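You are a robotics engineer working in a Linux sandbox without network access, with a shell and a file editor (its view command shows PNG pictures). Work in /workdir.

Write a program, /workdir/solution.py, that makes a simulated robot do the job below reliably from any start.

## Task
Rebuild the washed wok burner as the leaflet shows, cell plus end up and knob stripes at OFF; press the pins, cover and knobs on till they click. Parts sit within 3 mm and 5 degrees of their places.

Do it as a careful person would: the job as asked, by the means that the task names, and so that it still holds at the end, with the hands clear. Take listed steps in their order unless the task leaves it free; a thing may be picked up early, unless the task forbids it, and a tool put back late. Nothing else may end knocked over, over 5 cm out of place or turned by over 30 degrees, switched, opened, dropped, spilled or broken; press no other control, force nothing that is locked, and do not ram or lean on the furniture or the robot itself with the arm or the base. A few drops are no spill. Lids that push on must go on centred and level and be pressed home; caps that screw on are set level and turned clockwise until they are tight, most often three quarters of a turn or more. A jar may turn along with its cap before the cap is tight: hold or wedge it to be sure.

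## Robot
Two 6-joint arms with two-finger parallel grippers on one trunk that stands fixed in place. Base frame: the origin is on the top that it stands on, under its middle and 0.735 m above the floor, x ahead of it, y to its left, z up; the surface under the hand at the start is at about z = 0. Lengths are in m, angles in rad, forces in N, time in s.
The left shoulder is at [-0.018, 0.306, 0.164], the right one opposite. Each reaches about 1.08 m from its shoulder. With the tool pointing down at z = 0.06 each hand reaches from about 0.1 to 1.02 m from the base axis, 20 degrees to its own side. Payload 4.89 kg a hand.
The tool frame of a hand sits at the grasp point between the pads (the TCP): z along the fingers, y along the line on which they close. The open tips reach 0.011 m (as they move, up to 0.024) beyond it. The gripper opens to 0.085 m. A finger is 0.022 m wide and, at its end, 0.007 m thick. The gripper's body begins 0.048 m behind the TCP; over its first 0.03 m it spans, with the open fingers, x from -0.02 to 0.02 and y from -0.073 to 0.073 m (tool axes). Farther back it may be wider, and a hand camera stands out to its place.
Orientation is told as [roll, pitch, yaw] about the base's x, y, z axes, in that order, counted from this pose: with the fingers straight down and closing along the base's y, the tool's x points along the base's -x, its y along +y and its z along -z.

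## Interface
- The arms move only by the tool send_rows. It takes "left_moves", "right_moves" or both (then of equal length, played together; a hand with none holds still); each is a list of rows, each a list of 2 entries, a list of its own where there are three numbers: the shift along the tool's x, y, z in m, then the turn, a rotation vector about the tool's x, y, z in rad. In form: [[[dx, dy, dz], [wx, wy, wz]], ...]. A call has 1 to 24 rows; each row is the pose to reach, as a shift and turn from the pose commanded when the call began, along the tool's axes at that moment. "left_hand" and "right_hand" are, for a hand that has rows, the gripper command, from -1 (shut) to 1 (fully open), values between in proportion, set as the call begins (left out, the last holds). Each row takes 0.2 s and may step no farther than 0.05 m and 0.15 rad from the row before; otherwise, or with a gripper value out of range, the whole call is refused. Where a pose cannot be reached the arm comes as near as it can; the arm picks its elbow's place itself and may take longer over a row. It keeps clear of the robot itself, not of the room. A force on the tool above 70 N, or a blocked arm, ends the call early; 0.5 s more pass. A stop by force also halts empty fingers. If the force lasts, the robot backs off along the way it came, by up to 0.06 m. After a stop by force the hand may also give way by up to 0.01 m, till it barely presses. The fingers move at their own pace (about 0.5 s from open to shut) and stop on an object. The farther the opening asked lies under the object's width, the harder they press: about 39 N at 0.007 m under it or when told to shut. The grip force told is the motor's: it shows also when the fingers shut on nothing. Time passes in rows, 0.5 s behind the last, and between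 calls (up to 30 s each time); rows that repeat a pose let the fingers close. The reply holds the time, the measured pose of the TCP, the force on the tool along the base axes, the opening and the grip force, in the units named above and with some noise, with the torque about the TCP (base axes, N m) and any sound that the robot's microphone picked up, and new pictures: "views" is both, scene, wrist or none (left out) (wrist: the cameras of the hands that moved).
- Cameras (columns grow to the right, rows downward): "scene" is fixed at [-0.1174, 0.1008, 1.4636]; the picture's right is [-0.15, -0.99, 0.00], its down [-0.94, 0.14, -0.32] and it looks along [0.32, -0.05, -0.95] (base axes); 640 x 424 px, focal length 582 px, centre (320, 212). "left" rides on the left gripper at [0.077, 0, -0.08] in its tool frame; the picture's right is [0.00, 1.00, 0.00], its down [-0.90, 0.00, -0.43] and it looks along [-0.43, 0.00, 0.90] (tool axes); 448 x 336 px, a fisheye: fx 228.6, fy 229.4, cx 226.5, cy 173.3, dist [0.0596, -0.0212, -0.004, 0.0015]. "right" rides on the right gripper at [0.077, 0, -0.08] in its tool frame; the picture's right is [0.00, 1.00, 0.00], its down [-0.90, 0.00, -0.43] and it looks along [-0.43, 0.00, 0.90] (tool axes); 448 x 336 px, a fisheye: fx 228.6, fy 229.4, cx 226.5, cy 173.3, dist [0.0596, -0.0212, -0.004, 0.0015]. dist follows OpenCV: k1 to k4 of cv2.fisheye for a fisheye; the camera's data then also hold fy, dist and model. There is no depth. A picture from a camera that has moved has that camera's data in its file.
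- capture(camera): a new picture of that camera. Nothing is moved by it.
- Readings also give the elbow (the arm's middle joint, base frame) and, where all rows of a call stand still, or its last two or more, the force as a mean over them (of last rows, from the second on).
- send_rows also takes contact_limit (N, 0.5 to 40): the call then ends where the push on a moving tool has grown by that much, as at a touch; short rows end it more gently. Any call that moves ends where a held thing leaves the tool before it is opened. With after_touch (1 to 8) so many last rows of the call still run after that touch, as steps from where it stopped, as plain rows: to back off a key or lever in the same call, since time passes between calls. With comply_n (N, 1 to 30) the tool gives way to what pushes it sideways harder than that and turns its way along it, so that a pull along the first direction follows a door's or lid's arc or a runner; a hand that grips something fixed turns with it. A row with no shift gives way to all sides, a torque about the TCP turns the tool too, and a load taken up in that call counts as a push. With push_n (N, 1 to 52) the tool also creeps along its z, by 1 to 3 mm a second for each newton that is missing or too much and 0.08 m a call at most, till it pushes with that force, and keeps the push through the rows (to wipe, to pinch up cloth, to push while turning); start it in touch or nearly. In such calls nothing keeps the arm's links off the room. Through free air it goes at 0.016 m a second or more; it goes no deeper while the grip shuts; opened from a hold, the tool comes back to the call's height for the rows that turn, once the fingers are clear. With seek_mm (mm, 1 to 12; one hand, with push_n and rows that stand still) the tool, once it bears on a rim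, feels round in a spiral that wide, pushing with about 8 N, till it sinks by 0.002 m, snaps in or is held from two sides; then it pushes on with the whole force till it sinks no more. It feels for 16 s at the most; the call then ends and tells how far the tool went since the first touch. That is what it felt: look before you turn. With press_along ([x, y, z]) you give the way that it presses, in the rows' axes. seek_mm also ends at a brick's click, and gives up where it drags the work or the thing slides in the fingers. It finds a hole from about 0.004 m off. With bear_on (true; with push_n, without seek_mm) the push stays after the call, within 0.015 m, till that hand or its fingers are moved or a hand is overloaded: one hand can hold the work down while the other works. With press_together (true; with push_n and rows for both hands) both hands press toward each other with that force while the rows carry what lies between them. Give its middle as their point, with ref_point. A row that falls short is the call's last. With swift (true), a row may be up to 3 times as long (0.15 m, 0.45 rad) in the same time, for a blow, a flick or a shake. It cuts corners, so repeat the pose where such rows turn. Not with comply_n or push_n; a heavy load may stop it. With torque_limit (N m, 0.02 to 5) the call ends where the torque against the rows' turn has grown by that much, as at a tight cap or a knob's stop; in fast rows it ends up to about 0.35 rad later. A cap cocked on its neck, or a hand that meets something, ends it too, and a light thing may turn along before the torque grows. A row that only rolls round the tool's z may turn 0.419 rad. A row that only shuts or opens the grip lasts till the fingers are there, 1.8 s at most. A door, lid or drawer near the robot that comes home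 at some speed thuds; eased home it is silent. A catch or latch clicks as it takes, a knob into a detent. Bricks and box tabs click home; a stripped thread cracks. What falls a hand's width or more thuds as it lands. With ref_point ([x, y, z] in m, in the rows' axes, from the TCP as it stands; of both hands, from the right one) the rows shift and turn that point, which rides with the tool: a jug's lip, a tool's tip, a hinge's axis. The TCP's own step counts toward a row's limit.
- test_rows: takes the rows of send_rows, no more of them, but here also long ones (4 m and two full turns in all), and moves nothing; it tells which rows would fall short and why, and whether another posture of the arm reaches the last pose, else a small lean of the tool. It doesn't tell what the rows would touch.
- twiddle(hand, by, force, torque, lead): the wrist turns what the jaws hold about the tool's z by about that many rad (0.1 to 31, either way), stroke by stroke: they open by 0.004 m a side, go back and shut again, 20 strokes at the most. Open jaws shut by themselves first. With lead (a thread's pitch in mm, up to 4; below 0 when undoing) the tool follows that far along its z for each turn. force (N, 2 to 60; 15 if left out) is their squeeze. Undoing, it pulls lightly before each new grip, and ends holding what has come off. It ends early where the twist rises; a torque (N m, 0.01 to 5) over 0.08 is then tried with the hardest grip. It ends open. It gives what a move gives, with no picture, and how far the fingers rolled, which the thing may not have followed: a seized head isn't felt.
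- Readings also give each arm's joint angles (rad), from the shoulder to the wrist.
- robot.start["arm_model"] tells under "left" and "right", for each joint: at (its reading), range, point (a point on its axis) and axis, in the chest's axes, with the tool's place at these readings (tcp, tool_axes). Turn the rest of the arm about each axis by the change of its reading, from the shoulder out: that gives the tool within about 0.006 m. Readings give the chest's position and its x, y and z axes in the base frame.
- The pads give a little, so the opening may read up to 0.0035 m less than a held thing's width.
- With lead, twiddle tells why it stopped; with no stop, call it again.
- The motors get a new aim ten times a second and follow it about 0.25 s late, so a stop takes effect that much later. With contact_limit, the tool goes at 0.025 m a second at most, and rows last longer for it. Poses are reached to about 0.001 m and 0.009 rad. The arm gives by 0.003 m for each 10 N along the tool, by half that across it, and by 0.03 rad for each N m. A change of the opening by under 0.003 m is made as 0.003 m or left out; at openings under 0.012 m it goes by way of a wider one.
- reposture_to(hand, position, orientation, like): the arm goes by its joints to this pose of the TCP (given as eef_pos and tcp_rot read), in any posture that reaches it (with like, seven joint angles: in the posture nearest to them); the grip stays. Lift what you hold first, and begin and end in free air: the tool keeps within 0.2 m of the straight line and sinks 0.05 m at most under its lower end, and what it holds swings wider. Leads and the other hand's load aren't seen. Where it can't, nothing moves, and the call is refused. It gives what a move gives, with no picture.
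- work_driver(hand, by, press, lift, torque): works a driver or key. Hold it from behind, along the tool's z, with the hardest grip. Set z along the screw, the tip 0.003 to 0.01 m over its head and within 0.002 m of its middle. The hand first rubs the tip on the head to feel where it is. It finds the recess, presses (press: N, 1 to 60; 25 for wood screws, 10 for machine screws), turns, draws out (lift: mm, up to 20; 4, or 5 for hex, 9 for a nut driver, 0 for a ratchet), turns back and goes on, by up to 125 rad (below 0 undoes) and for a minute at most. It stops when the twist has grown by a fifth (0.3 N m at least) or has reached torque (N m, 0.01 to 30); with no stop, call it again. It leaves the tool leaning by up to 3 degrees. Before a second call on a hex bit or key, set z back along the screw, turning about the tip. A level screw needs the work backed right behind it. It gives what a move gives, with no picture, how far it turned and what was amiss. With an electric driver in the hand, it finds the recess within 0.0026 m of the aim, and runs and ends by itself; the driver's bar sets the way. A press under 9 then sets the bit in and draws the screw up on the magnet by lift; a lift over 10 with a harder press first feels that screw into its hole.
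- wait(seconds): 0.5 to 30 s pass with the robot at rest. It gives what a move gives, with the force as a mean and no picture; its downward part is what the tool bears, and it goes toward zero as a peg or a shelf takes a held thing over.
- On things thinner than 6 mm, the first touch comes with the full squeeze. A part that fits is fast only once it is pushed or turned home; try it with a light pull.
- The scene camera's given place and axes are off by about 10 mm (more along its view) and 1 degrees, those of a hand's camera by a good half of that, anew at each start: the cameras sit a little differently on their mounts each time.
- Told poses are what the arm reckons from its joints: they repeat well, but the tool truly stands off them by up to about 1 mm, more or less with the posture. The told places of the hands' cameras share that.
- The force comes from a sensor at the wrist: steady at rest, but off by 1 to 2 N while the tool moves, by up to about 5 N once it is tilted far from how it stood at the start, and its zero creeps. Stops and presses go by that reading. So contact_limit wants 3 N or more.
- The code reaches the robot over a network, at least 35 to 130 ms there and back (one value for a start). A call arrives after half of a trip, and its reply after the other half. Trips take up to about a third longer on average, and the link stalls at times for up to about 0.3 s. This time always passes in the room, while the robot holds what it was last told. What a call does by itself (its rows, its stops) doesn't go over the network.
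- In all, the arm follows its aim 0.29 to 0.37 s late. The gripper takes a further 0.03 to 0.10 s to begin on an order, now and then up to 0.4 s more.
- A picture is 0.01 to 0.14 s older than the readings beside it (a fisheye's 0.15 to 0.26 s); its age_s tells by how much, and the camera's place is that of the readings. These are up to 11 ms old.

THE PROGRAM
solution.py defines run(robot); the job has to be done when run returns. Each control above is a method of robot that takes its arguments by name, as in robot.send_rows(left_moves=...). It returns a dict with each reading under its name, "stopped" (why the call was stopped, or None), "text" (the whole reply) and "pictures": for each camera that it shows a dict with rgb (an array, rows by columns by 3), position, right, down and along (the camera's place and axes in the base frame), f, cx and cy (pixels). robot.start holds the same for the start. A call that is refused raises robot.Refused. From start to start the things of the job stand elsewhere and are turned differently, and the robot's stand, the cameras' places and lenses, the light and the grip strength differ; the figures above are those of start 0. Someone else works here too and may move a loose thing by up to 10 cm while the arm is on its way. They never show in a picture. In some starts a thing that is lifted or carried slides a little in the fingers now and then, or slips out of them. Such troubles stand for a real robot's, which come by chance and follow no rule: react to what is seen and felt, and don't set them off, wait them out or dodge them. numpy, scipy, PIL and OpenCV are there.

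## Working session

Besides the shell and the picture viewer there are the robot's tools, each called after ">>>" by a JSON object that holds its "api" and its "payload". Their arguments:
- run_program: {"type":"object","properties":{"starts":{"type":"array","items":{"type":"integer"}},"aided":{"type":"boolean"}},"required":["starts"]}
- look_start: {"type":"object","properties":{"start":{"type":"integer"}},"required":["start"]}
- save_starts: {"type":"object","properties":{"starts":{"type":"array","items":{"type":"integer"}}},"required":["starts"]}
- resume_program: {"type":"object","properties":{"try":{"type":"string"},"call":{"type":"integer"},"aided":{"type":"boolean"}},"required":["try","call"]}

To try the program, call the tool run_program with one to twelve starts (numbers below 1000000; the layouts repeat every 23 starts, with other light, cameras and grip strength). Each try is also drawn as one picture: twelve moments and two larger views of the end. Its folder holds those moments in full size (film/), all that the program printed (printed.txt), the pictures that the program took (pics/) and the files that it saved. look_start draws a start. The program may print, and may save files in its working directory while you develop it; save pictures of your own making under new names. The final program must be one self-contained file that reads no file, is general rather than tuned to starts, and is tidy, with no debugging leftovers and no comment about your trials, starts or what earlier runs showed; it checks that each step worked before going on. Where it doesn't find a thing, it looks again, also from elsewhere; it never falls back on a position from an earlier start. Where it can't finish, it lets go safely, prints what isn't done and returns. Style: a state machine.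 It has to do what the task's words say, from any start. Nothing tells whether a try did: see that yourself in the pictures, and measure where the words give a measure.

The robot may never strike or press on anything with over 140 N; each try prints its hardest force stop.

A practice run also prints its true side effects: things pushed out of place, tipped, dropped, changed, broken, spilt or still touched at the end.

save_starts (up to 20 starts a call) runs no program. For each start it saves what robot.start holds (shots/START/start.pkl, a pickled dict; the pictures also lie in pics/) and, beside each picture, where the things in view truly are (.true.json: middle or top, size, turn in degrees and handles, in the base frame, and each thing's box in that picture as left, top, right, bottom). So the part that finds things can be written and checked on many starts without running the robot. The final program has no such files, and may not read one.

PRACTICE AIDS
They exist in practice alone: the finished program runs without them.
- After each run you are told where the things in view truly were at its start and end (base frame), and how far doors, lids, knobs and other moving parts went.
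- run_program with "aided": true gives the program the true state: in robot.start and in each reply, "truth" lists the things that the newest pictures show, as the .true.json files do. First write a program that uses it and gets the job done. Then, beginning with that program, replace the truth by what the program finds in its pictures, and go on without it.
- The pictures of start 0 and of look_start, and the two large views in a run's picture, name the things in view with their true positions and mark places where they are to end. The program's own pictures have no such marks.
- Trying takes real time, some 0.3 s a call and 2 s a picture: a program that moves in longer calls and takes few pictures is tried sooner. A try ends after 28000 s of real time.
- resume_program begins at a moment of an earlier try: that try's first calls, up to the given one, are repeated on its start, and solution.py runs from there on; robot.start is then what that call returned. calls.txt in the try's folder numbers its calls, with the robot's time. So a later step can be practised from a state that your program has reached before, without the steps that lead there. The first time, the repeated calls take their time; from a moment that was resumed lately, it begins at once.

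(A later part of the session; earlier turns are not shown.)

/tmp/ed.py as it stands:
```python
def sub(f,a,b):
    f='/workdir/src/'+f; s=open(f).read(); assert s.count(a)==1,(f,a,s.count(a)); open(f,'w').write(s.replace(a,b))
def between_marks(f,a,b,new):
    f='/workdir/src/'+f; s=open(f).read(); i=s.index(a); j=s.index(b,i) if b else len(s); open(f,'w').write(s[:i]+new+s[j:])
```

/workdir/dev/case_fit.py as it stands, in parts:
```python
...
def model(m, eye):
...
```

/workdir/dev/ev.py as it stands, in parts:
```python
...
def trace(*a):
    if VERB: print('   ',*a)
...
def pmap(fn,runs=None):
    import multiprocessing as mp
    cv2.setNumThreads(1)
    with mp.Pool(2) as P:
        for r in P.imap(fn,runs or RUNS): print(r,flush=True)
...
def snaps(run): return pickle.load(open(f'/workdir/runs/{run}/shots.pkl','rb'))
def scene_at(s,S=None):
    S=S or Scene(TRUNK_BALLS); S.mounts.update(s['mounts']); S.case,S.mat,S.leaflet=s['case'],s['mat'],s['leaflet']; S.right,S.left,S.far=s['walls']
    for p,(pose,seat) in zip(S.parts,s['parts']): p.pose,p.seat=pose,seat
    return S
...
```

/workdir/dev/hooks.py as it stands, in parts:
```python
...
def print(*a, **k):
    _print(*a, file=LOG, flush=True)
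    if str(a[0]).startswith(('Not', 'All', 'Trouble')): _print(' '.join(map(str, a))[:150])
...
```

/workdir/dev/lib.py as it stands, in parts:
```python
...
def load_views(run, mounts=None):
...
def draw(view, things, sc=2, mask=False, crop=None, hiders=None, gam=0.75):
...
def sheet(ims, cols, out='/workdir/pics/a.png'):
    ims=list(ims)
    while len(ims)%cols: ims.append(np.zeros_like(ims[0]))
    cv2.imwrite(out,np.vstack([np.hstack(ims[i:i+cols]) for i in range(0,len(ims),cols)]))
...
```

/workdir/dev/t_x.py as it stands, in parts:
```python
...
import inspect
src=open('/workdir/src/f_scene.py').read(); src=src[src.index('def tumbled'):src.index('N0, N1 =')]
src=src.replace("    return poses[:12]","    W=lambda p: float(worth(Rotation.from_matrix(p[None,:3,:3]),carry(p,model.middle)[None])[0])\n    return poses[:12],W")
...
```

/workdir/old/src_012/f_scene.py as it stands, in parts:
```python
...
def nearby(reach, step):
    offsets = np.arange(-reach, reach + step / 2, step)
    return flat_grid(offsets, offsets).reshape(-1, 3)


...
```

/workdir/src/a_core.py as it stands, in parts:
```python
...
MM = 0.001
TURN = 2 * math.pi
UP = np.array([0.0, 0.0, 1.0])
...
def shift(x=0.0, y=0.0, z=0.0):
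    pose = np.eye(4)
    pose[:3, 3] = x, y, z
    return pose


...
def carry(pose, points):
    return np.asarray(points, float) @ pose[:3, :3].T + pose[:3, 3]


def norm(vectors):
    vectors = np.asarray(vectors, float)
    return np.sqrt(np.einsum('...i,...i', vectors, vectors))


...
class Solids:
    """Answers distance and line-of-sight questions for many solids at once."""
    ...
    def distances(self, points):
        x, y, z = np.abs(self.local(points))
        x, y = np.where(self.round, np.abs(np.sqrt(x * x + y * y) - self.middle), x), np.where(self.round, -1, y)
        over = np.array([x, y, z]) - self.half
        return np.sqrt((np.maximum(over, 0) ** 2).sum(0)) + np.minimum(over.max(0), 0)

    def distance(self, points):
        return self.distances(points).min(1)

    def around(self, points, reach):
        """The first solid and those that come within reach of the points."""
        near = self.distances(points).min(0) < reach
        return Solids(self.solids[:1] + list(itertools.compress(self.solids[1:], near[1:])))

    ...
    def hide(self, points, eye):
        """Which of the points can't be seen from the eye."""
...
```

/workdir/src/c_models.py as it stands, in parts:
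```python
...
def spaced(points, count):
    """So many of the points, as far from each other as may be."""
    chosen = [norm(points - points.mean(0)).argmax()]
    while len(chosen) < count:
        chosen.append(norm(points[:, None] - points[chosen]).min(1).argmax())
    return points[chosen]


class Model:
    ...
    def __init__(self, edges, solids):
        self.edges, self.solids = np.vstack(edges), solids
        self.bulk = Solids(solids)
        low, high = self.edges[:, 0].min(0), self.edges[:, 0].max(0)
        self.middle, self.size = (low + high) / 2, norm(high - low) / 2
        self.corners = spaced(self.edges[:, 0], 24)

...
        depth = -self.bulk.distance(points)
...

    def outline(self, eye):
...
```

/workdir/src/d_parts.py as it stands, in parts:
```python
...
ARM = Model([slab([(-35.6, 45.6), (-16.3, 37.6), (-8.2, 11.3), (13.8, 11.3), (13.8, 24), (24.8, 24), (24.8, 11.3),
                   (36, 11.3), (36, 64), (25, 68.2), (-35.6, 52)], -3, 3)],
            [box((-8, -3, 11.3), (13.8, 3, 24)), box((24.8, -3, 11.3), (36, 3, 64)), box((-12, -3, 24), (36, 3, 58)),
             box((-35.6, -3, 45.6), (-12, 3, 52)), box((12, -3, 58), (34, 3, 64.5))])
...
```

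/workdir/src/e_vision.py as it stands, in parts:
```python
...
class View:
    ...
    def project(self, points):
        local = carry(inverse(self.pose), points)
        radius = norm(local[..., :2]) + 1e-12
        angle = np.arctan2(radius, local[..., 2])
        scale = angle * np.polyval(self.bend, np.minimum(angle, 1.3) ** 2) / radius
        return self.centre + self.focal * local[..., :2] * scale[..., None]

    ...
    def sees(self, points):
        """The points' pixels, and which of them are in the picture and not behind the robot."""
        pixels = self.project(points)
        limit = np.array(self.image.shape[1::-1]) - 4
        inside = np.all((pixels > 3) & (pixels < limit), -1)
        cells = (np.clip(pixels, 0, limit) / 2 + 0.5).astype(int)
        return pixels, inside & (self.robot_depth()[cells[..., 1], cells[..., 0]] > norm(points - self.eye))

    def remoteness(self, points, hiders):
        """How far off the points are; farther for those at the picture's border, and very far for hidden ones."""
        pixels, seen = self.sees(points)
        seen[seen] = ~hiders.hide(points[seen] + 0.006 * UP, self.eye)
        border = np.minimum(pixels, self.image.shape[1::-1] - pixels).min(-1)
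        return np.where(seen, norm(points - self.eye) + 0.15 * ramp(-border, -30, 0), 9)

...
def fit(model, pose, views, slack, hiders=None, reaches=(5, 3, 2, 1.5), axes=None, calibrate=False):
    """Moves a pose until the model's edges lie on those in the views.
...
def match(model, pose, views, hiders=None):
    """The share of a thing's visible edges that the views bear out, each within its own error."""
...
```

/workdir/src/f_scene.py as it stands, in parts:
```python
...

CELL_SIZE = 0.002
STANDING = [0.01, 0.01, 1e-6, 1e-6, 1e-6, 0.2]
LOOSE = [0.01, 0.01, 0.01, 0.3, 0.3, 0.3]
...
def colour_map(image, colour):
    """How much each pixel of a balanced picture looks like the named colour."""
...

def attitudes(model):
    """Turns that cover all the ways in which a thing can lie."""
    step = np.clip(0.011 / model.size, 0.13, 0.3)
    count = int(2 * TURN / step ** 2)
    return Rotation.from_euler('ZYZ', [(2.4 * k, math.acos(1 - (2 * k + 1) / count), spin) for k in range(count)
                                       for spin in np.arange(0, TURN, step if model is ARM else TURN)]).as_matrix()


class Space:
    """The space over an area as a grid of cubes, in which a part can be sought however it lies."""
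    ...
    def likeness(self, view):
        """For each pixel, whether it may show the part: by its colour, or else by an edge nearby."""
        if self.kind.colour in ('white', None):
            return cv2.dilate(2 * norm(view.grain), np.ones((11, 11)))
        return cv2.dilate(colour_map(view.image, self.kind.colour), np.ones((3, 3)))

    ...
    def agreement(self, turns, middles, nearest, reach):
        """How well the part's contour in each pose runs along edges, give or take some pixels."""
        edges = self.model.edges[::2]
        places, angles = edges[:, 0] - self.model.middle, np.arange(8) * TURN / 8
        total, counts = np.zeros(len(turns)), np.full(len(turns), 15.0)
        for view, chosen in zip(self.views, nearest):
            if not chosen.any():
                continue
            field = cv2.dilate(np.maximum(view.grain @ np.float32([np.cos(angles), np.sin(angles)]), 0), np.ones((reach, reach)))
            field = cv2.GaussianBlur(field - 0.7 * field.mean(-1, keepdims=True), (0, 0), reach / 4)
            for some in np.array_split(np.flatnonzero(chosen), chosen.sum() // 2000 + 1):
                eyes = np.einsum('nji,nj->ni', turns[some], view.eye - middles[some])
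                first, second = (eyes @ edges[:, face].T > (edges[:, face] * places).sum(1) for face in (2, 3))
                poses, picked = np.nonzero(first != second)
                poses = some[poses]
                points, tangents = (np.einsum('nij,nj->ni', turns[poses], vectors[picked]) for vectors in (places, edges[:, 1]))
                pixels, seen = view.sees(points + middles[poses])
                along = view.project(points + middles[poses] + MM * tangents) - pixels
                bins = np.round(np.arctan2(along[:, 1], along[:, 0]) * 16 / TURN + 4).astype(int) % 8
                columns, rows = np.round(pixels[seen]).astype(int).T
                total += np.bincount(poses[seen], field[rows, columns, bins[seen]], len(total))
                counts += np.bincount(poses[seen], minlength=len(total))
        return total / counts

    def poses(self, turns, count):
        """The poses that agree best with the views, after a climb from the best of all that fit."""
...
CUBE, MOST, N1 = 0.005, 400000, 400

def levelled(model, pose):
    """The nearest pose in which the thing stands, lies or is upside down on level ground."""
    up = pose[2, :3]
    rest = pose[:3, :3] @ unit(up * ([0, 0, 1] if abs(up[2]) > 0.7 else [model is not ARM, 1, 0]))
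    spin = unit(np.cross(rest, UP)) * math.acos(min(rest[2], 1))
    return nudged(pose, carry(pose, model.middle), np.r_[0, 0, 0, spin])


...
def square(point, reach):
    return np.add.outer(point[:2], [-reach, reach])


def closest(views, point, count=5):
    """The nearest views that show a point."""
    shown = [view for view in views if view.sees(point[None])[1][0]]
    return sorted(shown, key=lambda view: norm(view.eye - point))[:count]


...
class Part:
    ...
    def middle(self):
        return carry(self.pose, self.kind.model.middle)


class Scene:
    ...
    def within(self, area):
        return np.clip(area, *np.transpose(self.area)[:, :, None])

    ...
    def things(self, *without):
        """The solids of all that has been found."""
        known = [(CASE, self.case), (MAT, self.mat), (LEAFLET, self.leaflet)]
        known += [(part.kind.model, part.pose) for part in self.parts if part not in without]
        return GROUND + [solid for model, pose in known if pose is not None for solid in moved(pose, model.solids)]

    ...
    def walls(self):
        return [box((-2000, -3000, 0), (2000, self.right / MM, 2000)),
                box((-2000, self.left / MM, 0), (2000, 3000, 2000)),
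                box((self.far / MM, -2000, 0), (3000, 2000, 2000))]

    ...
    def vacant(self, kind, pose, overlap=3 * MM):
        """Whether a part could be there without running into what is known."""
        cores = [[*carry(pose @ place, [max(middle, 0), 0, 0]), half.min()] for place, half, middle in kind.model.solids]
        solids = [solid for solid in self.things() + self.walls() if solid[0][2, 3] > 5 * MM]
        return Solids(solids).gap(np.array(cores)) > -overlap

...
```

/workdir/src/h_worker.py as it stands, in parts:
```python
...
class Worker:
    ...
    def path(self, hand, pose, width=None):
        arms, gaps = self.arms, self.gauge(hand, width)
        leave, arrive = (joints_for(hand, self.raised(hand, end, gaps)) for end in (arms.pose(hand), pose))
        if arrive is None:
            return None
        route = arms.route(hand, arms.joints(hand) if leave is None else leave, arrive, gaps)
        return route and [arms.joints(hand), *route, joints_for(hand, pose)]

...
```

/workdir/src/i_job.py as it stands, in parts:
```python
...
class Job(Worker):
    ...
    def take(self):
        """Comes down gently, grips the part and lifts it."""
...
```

```bash
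cd /workdir; python3 - <<'E'
exec(open('/workdir/dev/ed.py').read())
sub('c_models.py','''        points = np.random.default_rng(0).uniform(low, high, (3000, 3))
        depth = -self.bulk.distance(points)
        self.filling = spaced(np.column_stack([points, depth])[depth > 0.45 * depth.max()], 24)
        self.corners = spaced(self.edges[:, 0], 24)
''','''        self.corners = spaced(self.edges[:, 0], 24)

    @functools.cached_property
    def filling(self):
        points = self.middle + np.random.default_rng(0).uniform(-0.5, 0.5, (3000, 3)) * np.ptp(self.edges[:, 0], axis=0)
        depth = -self.bulk.distance(points)
        return spaced(np.column_stack([points, depth])[depth > 0.45 * depth.max()], 24)
''')
E
head -20 src/a_core.py | grep -n import; cat dev/ed.py
```

```text
6:import copy
7:import itertools
8:import math
9:from dataclasses import dataclass
11:import cv2
12:import numpy as np
13:from scipy.ndimage import maximum_filter
14:from scipy.spatial.transform import Rotation
def sub(f,a,b):
    f='/workdir/src/'+f; s=open(f).read(); assert s.count(a)==1,(f,a,s.count(a)); open(f,'w').write(s.replace(a,b))
def between_marks(f,a,b,new):
    f='/workdir/src/'+f; s=open(f).read(); i=s.index(a); j=s.index(b,i) if b else len(s); open(f,'w').write(s[:i]+new+s[j:])
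```

```bash
cd /workdir; sed -i 's/^import copy$/import copy\nimport functools/' src/a_core.py; export OMP_NUM_THREADS=1 OPENBLAS_NUM_THREADS=1; time timeout 560 python3 dev/t_hull.py 2>&1 | tail -50
```

```text
017_start119 81:84 support arm [(11704, 5886, 4776062)] 0.8s 13.0s
    0.46 rank 7 off 139 -> [ 346. -216.   93.] up [-0.02  0.94 -0.33] False
    0.46 rank 6 off 133 -> [ 358. -221.  101.] up [0.26 0.83 0.5 ] True
017_start119 102:108 support arm [(7984, 5886, 975161)] 1.2s 17.9s
    0.77 rank 2 off 3 -> [ 423. -301.   13.] up [ 0.11 -0.87 -0.48] True
    0.55 rank 12 off 134 -> [ 480. -207.   96.] up [ 0.23 -0.55  0.8 ] False
017_start121 101:107 support arm [(4720, 5886, 454503)] 1.1s 18.1s
    0.60 rank 14 off 33 -> [363. -79.  13.] up [0.76 0.49 0.42] True
    0.58 rank 0 off 32 -> [370. -85.  22.] up [ 0.65 -0.5   0.57] True
017_start121 101:114 support arm [(27641, 5886, 10072779)] 4.0s 25.3s
    0.60 rank 2 off 273 -> [120.  32.  33.] up [0.64 0.32 0.7 ] True
    0.59 rank 4 off 273 -> [120.  21.  30.] up [-0.38  0.32 -0.87] True
016_start14 107:110 support arm [(5664, 5886, 394883)] 0.9s 14.6s
    0.69 rank 3 off 129 -> [ 432. -192.   39.] up [-0.01  0.    1.  ] False
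    0.52 rank 16 off 171 -> [ 450. -231.   36.] up [0.57 0.78 0.26] True
016_start14 107:120 support arm [(5098, 5886, 214930)] 1.5s 11.5s
    0.72 rank 6 off 127 -> [ 432. -192.   39.] up [-0.01 -0.    1.  ] False
    0.58 rank 10 off 18 -> [438. -49.  39.] up [ 0.   -0.06  1.  ] False
016_start20 150:153 knob [(2118, 139, 3818)] 0.6s 2.1s
    0.38 rank 1 off 183 -> [ 212. -830.   22.] up [-0.56  0.26  0.78] True
    0.36 rank 0 off 177 -> [ 293. -830.   21.] up [-0.62 -0.16 -0.77] True
016_start20 150:156 knob [(3025, 139, 1936)] 1.0s 2.6s
    0.36 rank 18 off 176 -> [ 317. -827.   -8.] up [-0.47 -0.03 -0.88] True
    0.36 rank 3 off 168 -> [ 268. -807.   27.] up [-0.3  -0.28  0.91] True
016_start29 56:67 white spark pin [(57142, 139, 616084)] 1.1s 22.4s
    0.53 rank 11 off 6 -> [ 525. -171.   -1.] up [-0.93  0.07  0.36] True
    0.43 rank 8 off 90 -> [ 435. -158.    5.] up [-0.99  0.06 -0.14] True
017_start114 32:45 white spark pin [(58190, 139, 1722238)] 1.4s 21.2s
    0.44 rank 2 off 104 -> [ 441. -418.   15.] up [-0.9   0.21  0.37] False
    0.41 rank 19 off 61 -> [ 433. -370.    6.] up [-0.91  0.01  0.41] True
real	1m34.527s
user	2m58.146s
sys	0m6.383s
```

View /workdir/pics/a.png

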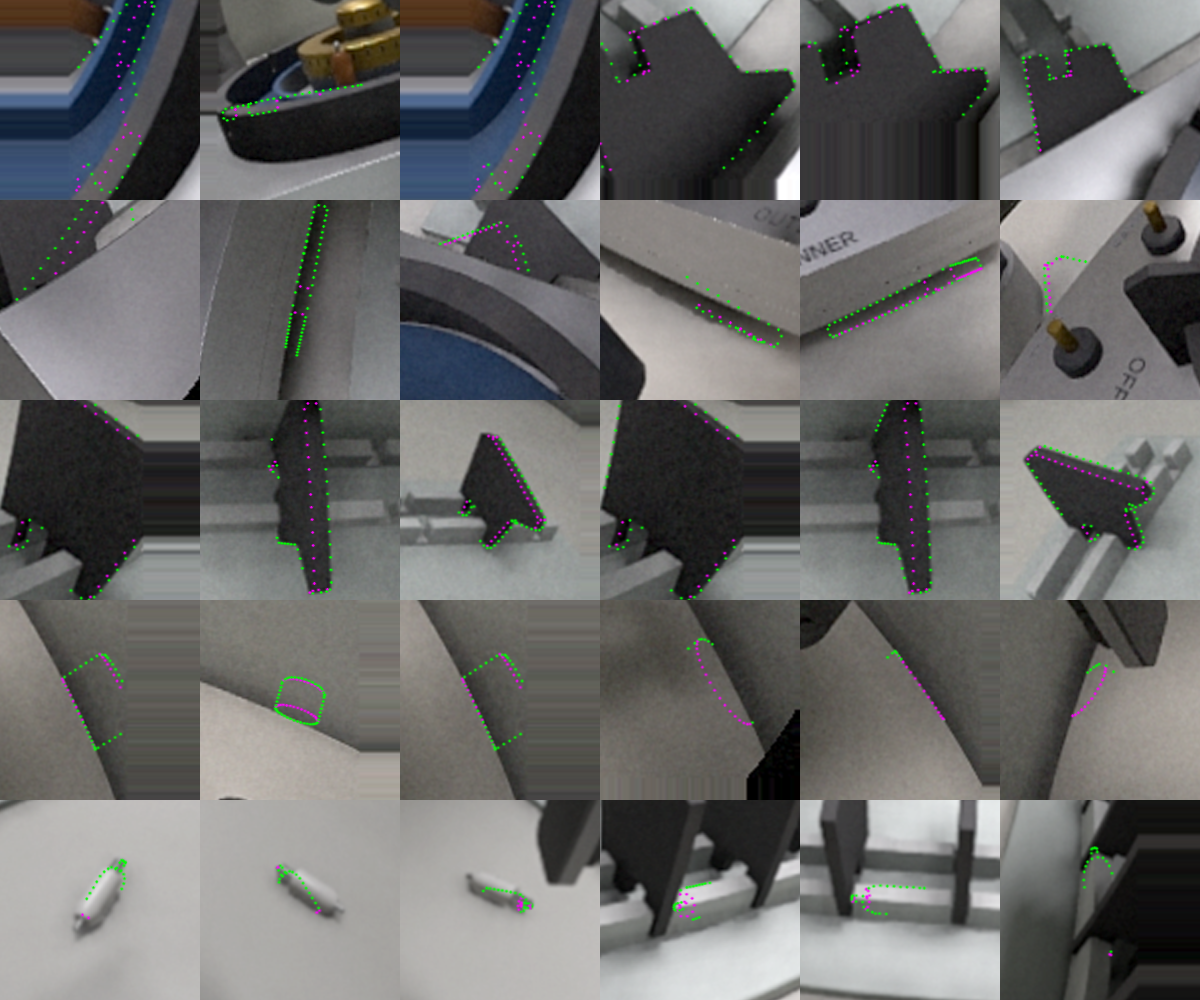

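```bash
cd /workdir; cat > dev/t_look.py <<'E'
exec(open('/workdir/dev/ev.py').read())
jobs=[('017_start119',81,84,'arm',(.423,-.3,.013),.13),('017_start121',101,114,'arm',(.354,-.107,.015),.27),
 ('016_start14',107,120,'arm',(.42,-.06,.04),.13),('016_start20',150,156,'knob',(.263,-.642,.012),.13),('017_start114',32,45,1,(.451,-.313,.019),.13)]
rows=[]
for run,a,b,idx,true,_ in jobs:
    SS=snaps(run); S=scene_at(SS[a]); V,_=load_views(run,S.mounts); W=V[a-1:b]; H=Solids(S.things()); m=np.array(true)
    near=sorted(((v.remoteness(m[None],H)[0],i+a-1) for i,v in enumerate(W)))[:6]; print(run,[(round(d,2),i) for d,i in near])
    ims=[draw(V[i],[],2,crop=(m,220)) if d<9 else np.zeros((220,220,3),np.uint8) for d,i in near]; rows.append(np.hstack((ims+[np.zeros((220,220,3),np.uint8)]*6)[:6]))
sheet(rows,1)
E
export OMP_NUM_THREADS=1 OPENBLAS_NUM_THREADS=1; python3 dev/t_look.py; grep -n "Trouble\|search\|plan" runs/017_start121/trace.txt | sed -n 1,60p | cut -c1-170
```

```text
017_start119 [(np.float64(0.21), 80), (np.float64(0.24), 82), (np.float64(0.29), 83), (np.float64(9.0), 81)]
017_start121 [(np.float64(0.19), 102), (np.float64(0.21), 100), (np.float64(0.24), 101), (np.float64(0.27), 103), (np.float64(0.31), 107), (np.float64(9.0), 104)]
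016_start14 [(np.float64(0.1), 108), (np.float64(0.15), 111), (np.float64(0.18), 106), (np.float64(0.22), 109), (np.float64(0.25), 107), (np.float64(0.27), 113)]
016_start20 [(np.float64(0.1), 149), (np.float64(0.13), 153), (np.float64(0.18), 150), (np.float64(0.25), 152), (np.float64(0.3), 154), (np.float64(9.0), 151)]
017_start114 [(np.float64(0.17), 42), (np.float64(0.2), 33), (np.float64(0.28), 35), (np.float64(0.32), 31), (np.float64(0.47), 39), (np.float64(0.47), 41)]
139:    plan drip pan right 2.0 lean 0.0 0.0266 True
171:    plan white spark pin right 2.0 lean 0.0 0.034 True
205:    plan copper flame sensor right 2.0 lean 0.0 0.034 True
239:    plan burner head left 3.2 lean 0.4 0.057 True
271:    plan flame ring left 5.7 lean 0.4 0.039 True
284:Trouble with the flame ring: the left arm was stopped on its way: stopped in row 9 (left hand): the held thing left the tool; the commanded pose is now the measured o
289:    -- search 306.2
300:    plan flame ring left 5.0 lean 0.0 0.039 True
332:    plan centre burner left 1.1 lean 0.0 0.062 True
364:    plan support arm left 1.9 lean 0.0 0.028 True
396:    plan support arm left 1.4 lean 0.0 0.028 True
435:    plan support arm left 1.7 lean 0.0 0.028 True
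467:    plan support arm left 2.1 lean 0.0 0.028 True
499:    plan support arm left 2.2 lean 0.0 0.028 True
512:Trouble with the support arm: the left arm was stopped on its way: stopped in row 10 (left hand): the held thing left the tool; the commanded pose is now the measured
517:    -- search 507.5
629:    plan support arm left 8.0 lean 0.8 0.015 (array([ 0.58  , -0.1402, -0.0113]), 0.0)
632:Trouble with the support arm: it is no longer where it was
636:    -- search 841.4
692:    plan support arm left 5.1 lean 0.0 0.015 True
701:Trouble with the support arm: the fingers did not close on it
705:    -- search 997.0
731:    plan support arm left 5.1 lean 0.62 0.085 (array([ 0.5798, -0.22  , -0.0113]), 0.0)
739:Trouble with the support arm: the hand was stopped: stopped in row 5 (left hand): the held thing left the tool; the commanded pose is now the measured one
744:    -- search 1038.2
762:    plan support arm left 3.8 lean 0.77 0.085 (array([ 0.5798, -0.04  , -0.0113]), 0.0)
783:    plan support arm left 2.6 lean 0.0 0.015 True
815:    plan cell left 0.5 lean 0.0 0.055 True
818:Trouble with the cell: it is no longer where it was
822:    -- search 1119.3
833:    plan cell left 0.6 lean 0.0 0.055 True
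865:    plan cell cover right 2.6 lean 0.2 0.065 True
898:    plan bezel right 3.2 lean 0.0 0.07 True
930:    plan bezel right 3.8 lean 0.2 0.07 True
938:Trouble with the bezel: the hand was stopped: stopped in row 5 (right hand): the held thing left the tool; the commanded pose is now the measured one
943:    -- search 1233.3
954:    plan bezel right 4.6 lean 0.0 0.07 True
986:    plan knob right 3.2 lean 0.2 0.06 True
1023:    plan knob right 3.0 lean 0.2 0.06 True
```

View /workdir/pics/a.png

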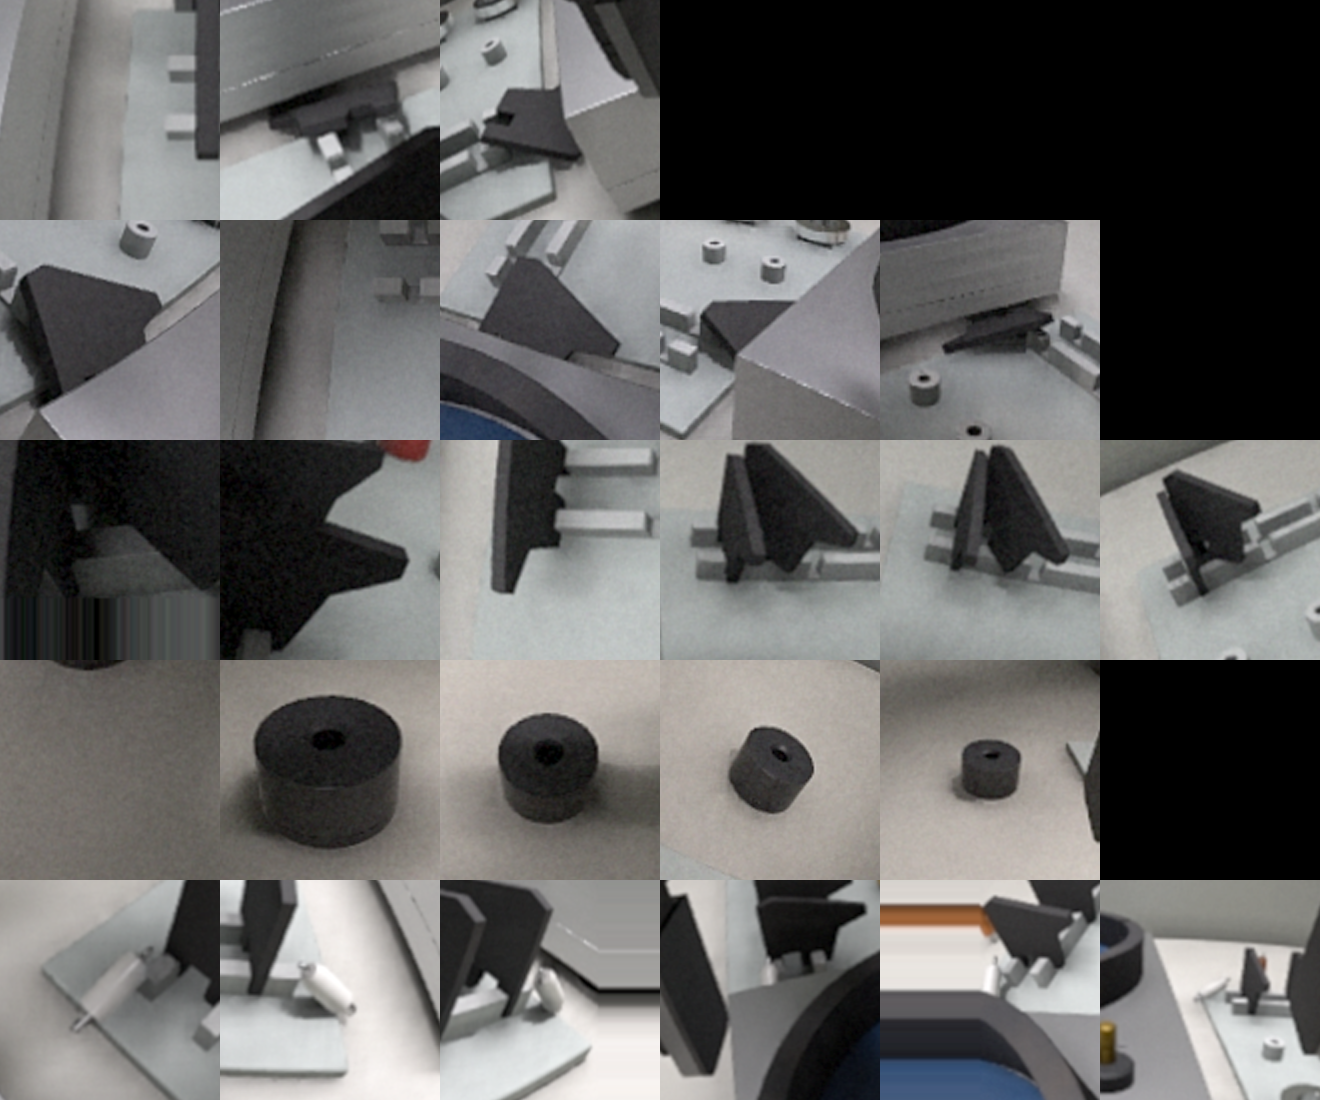

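```bash
cd /workdir; cat > dev/t_hull.py <<'E'
exec(open('/workdir/dev/ev.py').read())
def f(job):
    global trace
    run,a,b,idx,true,reach=job; SS=snaps(run); S=scene_at(SS[a]); V,_=load_views(run,S.mounts); V=V[a:b]; log=[]; trace=lambda *a: log.append(a[1:])
    part=S.parts[idx] if isinstance(idx,int) else next(p for p in S.parts if idx in p.kind.name and p.pose is None); k=part.kind; part.pose=None
    if SMALL: reach=0.025
    H=Solids(S.things()+S.walls()); t0=time.time(); area=S.within(square(np.array(true)+[0.03,-0.04,0]*(1-SMALL) if not SMALL else np.array(true),reach)); B=Space(k,V,area,H); t1=time.time()
    P=B.poses(attitudes(k.model),20); t2=time.time()
    out=f'{run} {a}:{b} {k.name} {log} {t1-t0:.1f}s {t2-t1:.1f}s'
    res=[]
    for i,p in enumerate(P):
        m=carry(p,k.model.middle); near=[v for d,v in sorted(((v.remoteness(m[None],H)[0],v) for v in V),key=lambda e:e[0])[:5] if d<1]
        if len(near)<2: continue
        q=fit(k.model,p,near,LOOSE,H,(6,4,3,2,1.5)); res.append((match(k.model,q,near,H),i,q,norm(m-true)))
    res.sort(key=lambda r:-r[0])
    for sc,i,q,d in res[:1]+[r for r in res[1:] if norm(r[2][:3,3]-res[0][2][:3,3])>0.004][:1]: out+=f'\n    {sc:.2f} rank {i} off {d/MM:.0f} -> {(carry(q,k.model.middle)/MM).round()} up {q[2,:3].round(2)} {S.vacant(k,q)}'
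    if res:
        q=res[0][2]; m=carry(q,k.model.middle); near=[v for d,v in sorted(((v.remoteness(m[None],H)[0],v) for v in V),key=lambda e:e[0])[:3] if d<1]
        cv2.imwrite(f'/tmp/hull_{run}_{a}_{b}.png',np.hstack([draw(v,[(k.model,q)],2,crop=(m,200),hiders=H) for v in (near*3)[:3]]))
    return out
SMALL='small' in sys.argv
jobs=[('017_start119',81,84,'arm',(.423,-.3,.013),.13),('017_start119',102,108,'arm',(.423,-.3,.013),.13),('017_start121',101,107,'arm',(.354,-.107,.015),.13),('017_start121',101,114,'arm',(.354,-.107,.015),.27),
 ('016_start14',109,114,'arm',(.42,-.06,.04),.13),('016_start14',109,120,'arm',(.42,-.06,.04),.13),('016_start20',150,153,'knob',(.263,-.642,.012),.13),('016_start20',150,156,'knob',(.263,-.642,.012),.13),
 ('016_start29',56,67,1,(.527,-.172,.006),.13),('017_start114',32,45,1,(.451,-.313,.019),.13)]
pmap(f,jobs)
sheet([cv2.imread(f'/tmp/hull_{j[0]}_{j[1]}_{j[2]}.png') for j in jobs if os.path.exists(f'/tmp/hull_{j[0]}_{j[1]}_{j[2]}.png')],2)
E
export OMP_NUM_THREADS=1 OPENBLAS_NUM_THREADS=1; rm /tmp/hull_*; time timeout 560 python3 dev/t_hull.py small 2>&1 | tail -50
```

```text
017_start119 81:84 support arm [(686, 5886, 33167)] 0.1s 2.2s
    0.65 rank 17 off 19 -> [ 438. -299.   25.] up [ 0.1  -0.81 -0.58] True
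    0.62 rank 10 off 16 -> [ 436. -295.   21.] up [ 0.19 -0.8  -0.57] True
017_start119 102:108 support arm [(697, 5886, 62523)] 0.3s 5.1s
    0.77 rank 16 off 12 -> [ 423. -301.   13.] up [ 0.11 -0.87 -0.48] True
    0.46 rank 12 off 19 -> [ 433. -316.   20.] up [-0.41  0.91  0.05] True
017_start121 101:107 support arm [(655, 5886, 40251)] 0.3s 3.2s
    0.70 rank 19 off 2 -> [ 353. -106.   16.] up [0.24 0.91 0.34] True
    0.59 rank 4 off 17 -> [365. -97.  20.] up [0.55 0.36 0.75] True
017_start121 101:114 support arm [(579, 5886, 13213)] 0.6s 3.6s
    0.75 rank 0 off 2 -> [ 354. -107.   15.] up [0.18 0.91 0.37] True
    0.62 rank 1 off 2 -> [ 353. -106.   17.] up [0.2  0.94 0.26] True
016_start14 109:114 support arm [(954, 5886, 159632)] 0.4s 9.1s
    0.74 rank 0 off 21 -> [433. -72.  50.] up [-0.   -0.01  1.  ] True
    0.52 rank 17 off 28 -> [435. -75.  50.] up [-0.01 -0.13  0.99] True
016_start14 109:120 support arm [(954, 5886, 153733)] 0.5s 8.3s
    0.74 rank 0 off 21 -> [433. -72.  50.] up [-0.   -0.01  1.  ] True
    0.54 rank 19 off 20 -> [444. -64.  39.] up [ 0.98 -0.01  0.21] True
016_start20 150:153 knob [(753, 139, 10409)] 0.1s 1.4s
    0.84 rank 0 off 1 -> [ 263. -641.   12.] up [ 0.01 -0.01 -1.  ] True
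    0.69 rank 13 off 1 -> [ 263. -641.   14.] up [ 0.01 -0.01  1.  ] True
016_start20 150:156 knob [(709, 139, 10971)] 0.2s 2.6s
    0.88 rank 1 off 0 -> [ 263. -642.   12.] up [-0.01  0.   -1.  ] True
    0.69 rank 0 off 2 -> [ 263. -642.   14.] up [0.03 0.02 1.  ] True
016_start29 56:67 white spark pin [(2494, 139, 27800)] 0.3s 4.0s
    0.50 rank 7 off 5 -> [ 527. -172.    6.] up [-1.    0.01 -0.01] True
    0.47 rank 11 off 7 -> [ 527. -170.    0.] up [-0.96  0.05  0.27] True
017_start114 32:45 white spark pin [(2437, 139, 76911)] 0.3s 5.6s
    0.57 rank 0 off 1 -> [ 451. -313.   19.] up [-0.75 -0.25  0.62] True
    0.46 rank 1 off 13 -> [ 454. -320.   11.] up [-0.97  0.13 -0.2 ] True
real	0m40.274s
user	1m8.928s
sys	0m3.868s
```

View /workdir/pics/a.png

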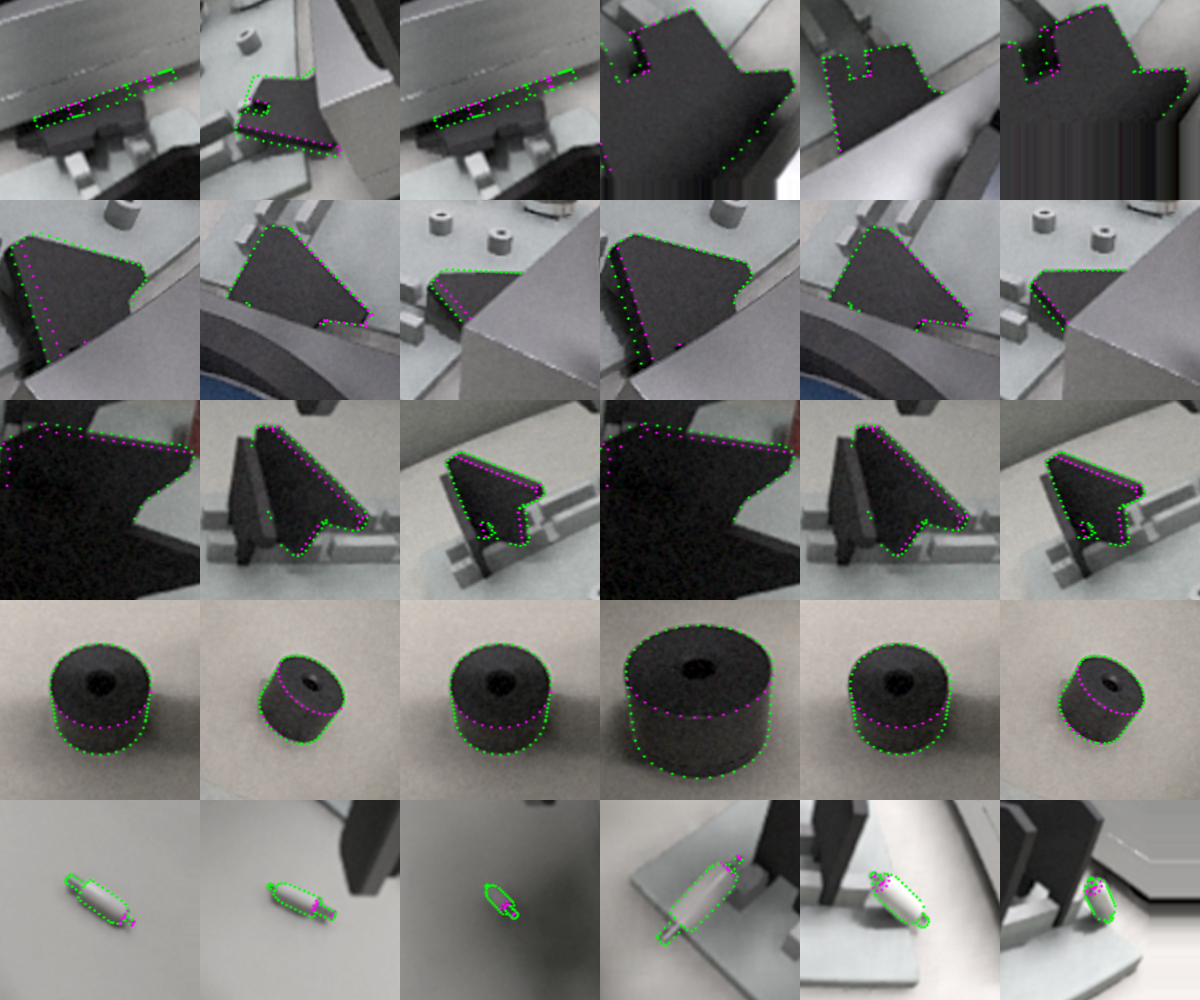

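```bash
cd /workdir; cat > /tmp/new_space.py <<'E'
@functools.cache
def attitudes(model):
    """Turns that cover all the ways in which a thing can lie."""
    step = np.clip(0.011 / model.size, 0.13, 0.3)
    count = int(2 * TURN / step ** 2)
    spins = np.arange(0, TURN, step if model is ARM else TURN)
    return Rotation.from_euler('ZYZ', [(2.4 * k, math.acos(1 - (2 * k + 1) / count), spin)
                                       for k in range(count) for spin in spins]).as_matrix()


class Space:
    """The space over one tile of the table as a grid of cubes, to seek a part that may lie any way."""

    def __init__(self, kind, views, centre, solids):
        self.kind, self.model, self.random = kind, kind.model, np.random.default_rng(0)
        margin = self.model.size + 2 * CUBE
        axes = [np.arange(low - margin, high + margin, CUBE) for low, high in (*square(centre, TILE / 2), (0, 0.125))]
        self.shape = [len(axis) for axis in axes]
        self.strides = np.array([self.shape[1] * self.shape[2], self.shape[2], 1])
        points = self.points = np.stack(np.meshgrid(*axes, indexing='ij'), -1).reshape(-1, 3)
        self.inner = np.all(np.abs(points - points.mean(0)) < np.ptp(points, axis=0) / 2 - margin + CUBE, 1)
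        self.clearance = solids.around(points[::7], 0.02).distance(points)
        free, (votes, vetoes), sights = self.clearance > -CUBE / 2, np.zeros((2, len(points))), []
        for view in closest(views, np.r_[centre[:2], 0.03], 10):
            pixels, seen = view.sees(points)
            seen &= free & (norm(points - view.eye) < 0.42)
            if seen.any():
                between_them = solids.around(np.linspace(points[seen][::40], view.eye, 12).reshape(-1, 3), 0.02)
                seen[seen] = ~between_them.hide(points[seen] + CUBE / 2 * UP, view.eye)
                level = self.likeness(view)[tuple(np.round(pixels[seen, ::-1]).astype(int).T)]
                votes[seen] += level > 0.5
                vetoes[seen] += level < 0.2
                sights.append((view, seen))
        self.likely = self.grown(votes >= 2 + 3 * vetoes, 1)
        self.possible = self.grown((self.clearance > 0) & (votes >= 3 * vetoes), 1)
        self.sights = sorted(sights, key=lambda sight: -(1 / norm(points[sight[1] & self.likely] - sight[0].eye)).sum())[:5]

    def likeness(self, view):
        """For each pixel, whether it may show the part: by its colour, or else by an edge nearby."""
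        if self.kind.colour in ('white', None):
            return cv2.dilate(np.float32(2 * norm(view.grain)), np.ones((11, 11)))
        return cv2.dilate(colour_map(view.image, self.kind.colour), np.ones((3, 3)))

    def grown(self, cubes, steps):
        return maximum_filter(cubes.reshape(self.shape), 2 * steps + 1).ravel()

    def steps(self, vectors):
        return np.round(vectors / CUBE).astype(int) @ self.strides

    def fitting(self):
        """Turns and middles with which the part would touch something and lie where it may be."""
        model, found = self.model, [np.zeros((0, 2), int)]
        inside = model.filling[model.filling[:, 2] < self.kind.painted * MM, :3] - model.middle
        hollow = max(model.bulk.distance(model.middle[None])[0], 0)
        middles = np.flatnonzero(self.inner & self.grown(self.likely, round(hollow / CUBE)))
        for index, attitude in enumerate(attitudes(model) if len(middles) else ()):
            cubes, steps = middles, self.steps(inside @ attitude.T)
            for some in (steps[:3], steps[3:]):
                cubes = cubes[self.possible[cubes[:, None] + some].all(1)]
            cubes = cubes[self.likely[cubes[:, None] + steps].mean(1) > 0.6]
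            clearance = self.clearance[cubes[:, None] + self.steps((model.corners - model.middle) @ attitude.T)]
            cubes = cubes[np.abs(clearance.min(1)) < 1.2 * CUBE]
            found.append(np.column_stack([np.full(len(cubes), index), cubes]))
        trace('fitting', len(middles), sum(map(len, found)))  # dev
        found = self.random.permutation(np.vstack(found))[:80000]
        return attitudes(model)[found[:, 0]], self.points[found[:, 1]]

    def agreement(self, turns, middles, reach):
        """How well the part's contour in each pose runs along edges, give or take some pixels."""
        edges, angles = self.model.edges[::2], np.arange(8) * TURN / 8
        places = edges[:, 0] - self.model.middle
        total, counts = np.zeros(len(turns)), np.full(len(turns), 25.0)
        for view, sight in self.sights:
            field = np.maximum(view.grain @ np.float32([np.cos(angles), np.sin(angles)]), 0)
            field = cv2.dilate(field, np.ones((reach, reach)))
            field = cv2.GaussianBlur(field - 0.7 * field.mean(-1, keepdims=True), (0, 0), reach / 4)
            for some in np.array_split(np.arange(len(turns)), len(turns) // 2000 + 1):
                eyes = np.einsum('nji,nj->ni', turns[some], view.eye - middles[some])
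                first, second = (eyes @ edges[:, face].T > (edges[:, face] * places).sum(1) for face in (2, 3))
                poses, picked = np.nonzero(first != second)
                points, tangents = (np.einsum('nij,nj->ni', turns[some[poses]], vectors[picked])
                                    for vectors in (places, edges[:, 1]))
                points += middles[some[poses]]
                seen = sight.take(self.steps(points - self.points[0]), mode='clip')
                poses, points, tangents = some[poses[seen]], points[seen], tangents[seen]
                pixels = view.project(points)
                along = view.project(points + MM * tangents) - pixels
                bins = np.round(np.arctan2(along[:, 1], along[:, 0]) * 16 / TURN + 4).astype(int) % 8
                columns, rows = np.clip(np.round(pixels).astype(int), 0, np.array(field.shape[1::-1]) - 1).T
                total += np.bincount(poses, field[rows, columns, bins], len(total))
                counts += np.bincount(poses, minlength=len(total))
        return total / counts

    def poses(self, count):
        """Scores and poses that agree best with the views, after a climb from the best of all that fit."""
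        model, brood = self.model, 20
        turns, middles = self.fitting()
        if not len(turns):
            return []
        best = np.argsort(-self.agreement(turns, middles, 7))[:200]
        for size, reach in ((1, 7), (0.7, 5), (0.5, 5), (0.4, 3), (0.3, 3), (0.2, 3)):
            parents = np.repeat(best, brood)
            steps = self.random.normal(0, 2.5 * MM * size, (len(parents), 6))
            steps[::brood] = 0
            turns = Rotation.from_rotvec(1.5 * steps[:, 3:] / model.size).as_matrix() @ turns[parents]
            middles = middles[parents] + steps[:, :3]
            scores = self.agreement(turns, middles, reach)
            best = scores.reshape(-1, brood).argmax(1) + np.arange(0, len(parents), brood)
        found = []
        for index in sorted(best, key=lambda index: -scores[index]):
            pose = shift(*middles[index])
            pose[:3, :3] = turns[index]
            pose = pose @ shift(*-model.middle)
            if len(found) < count and all(apart(model, pose, other) > 0.008 for _, other in found):
                found.append((scores[index], pose))
        return found


def apart(model, first, second):
    """How far a thing's ends are from each other in two poses."""
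    marks = model.corners if model is ARM else model.middle + np.outer([-1, 1], model.size * UP)
    return norm(carry(first, marks) - carry(second, marks)).max()


E
python3 - <<'E'
exec(open('/workdir/dev/ed.py').read())
between_marks('f_scene.py','def attitudes(model):','def levelled(',open('/tmp/new_space.py').read())
sub('f_scene.py','CELL_SIZE = 0.002\n','CELL_SIZE, CUBE, TILE = 0.002, 0.005, 0.05\n')
sub('a_core.py','''    def distance(self, points):
        return self.distances(points).min(1)
''','''    def distance(self, points):
        return self.distances(points).min(1)
''')
E
cat > dev/t_hull.py <<'E'
exec(open('/workdir/dev/ev.py').read())
def f(job):
    global trace
    run,a,b,idx,true,reach=job; SS=snaps(run); S=scene_at(SS[a]); V,_=load_views(run,S.mounts); V=V[a:b]; log=[]; trace=lambda *a: log.append(a[2])
    part=S.parts[idx] if isinstance(idx,int) else next(p for p in S.parts if idx in p.kind.name and p.pose is None); k=part.kind; part.pose=None
    H=Solids(S.things()+S.walls()); t0=time.time(); P=[]
    for c in np.array(true)+[0.02,-0.035,0]+nearby(0.1,TILE):
        P+=Space(k,V,c,H).poses(8)
    P.sort(key=lambda e:-e[0]); t1=time.time()
    res=[]
    for i,(s0,p) in enumerate(P[:40]):
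        m=carry(p,k.model.middle); near=[v for d,v in sorted(((v.remoteness(m[None],H)[0],v) for v in V),key=lambda e:e[0])[:5] if d<1]
        if len(near)<2: continue
        q=fit(k.model,p,near,LOOSE,H,(6,4,3,2,1.5)); res.append((match(k.model,q,near,H),i,q,norm(m-true),s0))
    out=f'{run} {a}:{b} {k.name} tiles {sum(n>0 for n in log)} poses {sum(log)} {t1-t0:.1f}s {time.time()-t1:.1f}s  top {P[0][0]:.2f}'
    res.sort(key=lambda r:-r[0])
    for sc,i,q,d,s0 in [r for r in res if r[3]<0.02][:1]+[r for r in res if r[3]>0.04][:1]: out+=f'\n    {sc:.2f} ({s0:.2f}) rank {i} off {d/MM:.0f} -> {(carry(q,k.model.middle)/MM).round()} up {q[2,:3].round(2)} {S.vacant(k,q)}'
    return out
jobs=[('017_start119',81,84,'arm',(.423,-.3,.013),.13),('017_start119',102,108,'arm',(.423,-.3,.013),.13),('017_start121',101,107,'arm',(.354,-.107,.015),.13),('017_start121',101,114,'arm',(.354,-.107,.015),.27),
 ('016_start14',109,114,'arm',(.433,-.072,.05),.13),('016_start20',150,153,'knob',(.263,-.642,.012),.13),
 ('016_start29',56,67,1,(.527,-.172,.006),.13),('017_start114',32,45,1,(.451,-.313,.019),.13)]
pmap(f,jobs)
E
export OMP_NUM_THREADS=1 OPENBLAS_NUM_THREADS=1; time timeout 560 python3 dev/t_hull.py 2>&1 | tail -50
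```

```text
017_start119 81:84 support arm tiles 13 poses 710731 21.6s 0.4s  top 0.35
    0.58 (0.30) rank 37 off 10 -> [ 431. -295.   22.] up [ 0.15 -0.8  -0.57] True
    0.46 (0.31) rank 23 off 119 -> [ 469. -249.  109.] up [-0.92  0.36  0.16] True
017_start119 102:108 support arm tiles 17 poses 1856511 51.0s 0.8s  top 0.42
    0.77 (0.38) rank 5 off 2 -> [ 423. -301.   13.] up [ 0.11 -0.87 -0.48] True
    0.48 (0.32) rank 21 off 137 -> [ 442. -440.   18.] up [0.01 0.36 0.93] False
017_start121 101:107 support arm tiles 9 poses 807899 27.5s 0.5s  top 0.43
    0.76 (0.35) rank 18 off 3 -> [ 354. -107.   15.] up [0.17 0.92 0.36] True
    0.40 (0.27) rank 36 off 132 -> [412. -16.  92.] up [ 0.22  0.38 -0.9 ] False
017_start121 101:114 support arm tiles 8 poses 401070 31.0s 0.9s  top 0.42
    0.78 (0.34) rank 13 off 7 -> [ 354. -107.   15.] up [0.18 0.91 0.37] True
    0.30 (0.28) rank 36 off 127 -> [317. -34. 110.] up [ 0.14  0.72 -0.68] False
016_start14 109:114 support arm tiles 10 poses 871218 30.6s 0.4s  top 0.44
    0.74 (0.40) rank 11 off 1 -> [433. -72.  50.] up [-0.   -0.01  1.  ] True
016_start20 150:153 knob tiles 8 poses 17943 4.5s 0.5s  top 0.48
    0.85 (0.47) rank 7 off 1 -> [ 263. -641.   12.] up [ 0.   -0.01 -1.  ] True
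    0.38 (0.17) rank 32 off 182 -> [ 212. -829.   22.] up [-0.61 -0.11  0.78] True
016_start29 56:67 white spark pin tiles 25 poses 879916 66.9s 0.9s  top 0.37
    0.55 (0.28) rank 30 off 3 -> [ 527. -172.    6.] up [-0.99 -0.14  0.01] True
    0.44 (0.32) rank 1 off 94 -> [ 433. -188.    4.] up [-0.98 -0.17  0.11] True
017_start114 32:45 white spark pin tiles 25 poses 2347593 87.8s 0.6s  top 0.43
    0.44 (0.34) rank 31 off 9 -> [ 454. -320.   12.] up [-0.93  0.24 -0.26] True
    0.39 (0.33) rank 35 off 61 -> [ 441. -252.    9.] up [-0.98  0.05  0.18] False
real	3m5.771s
user	5m35.532s
sys	0m4.130s
```

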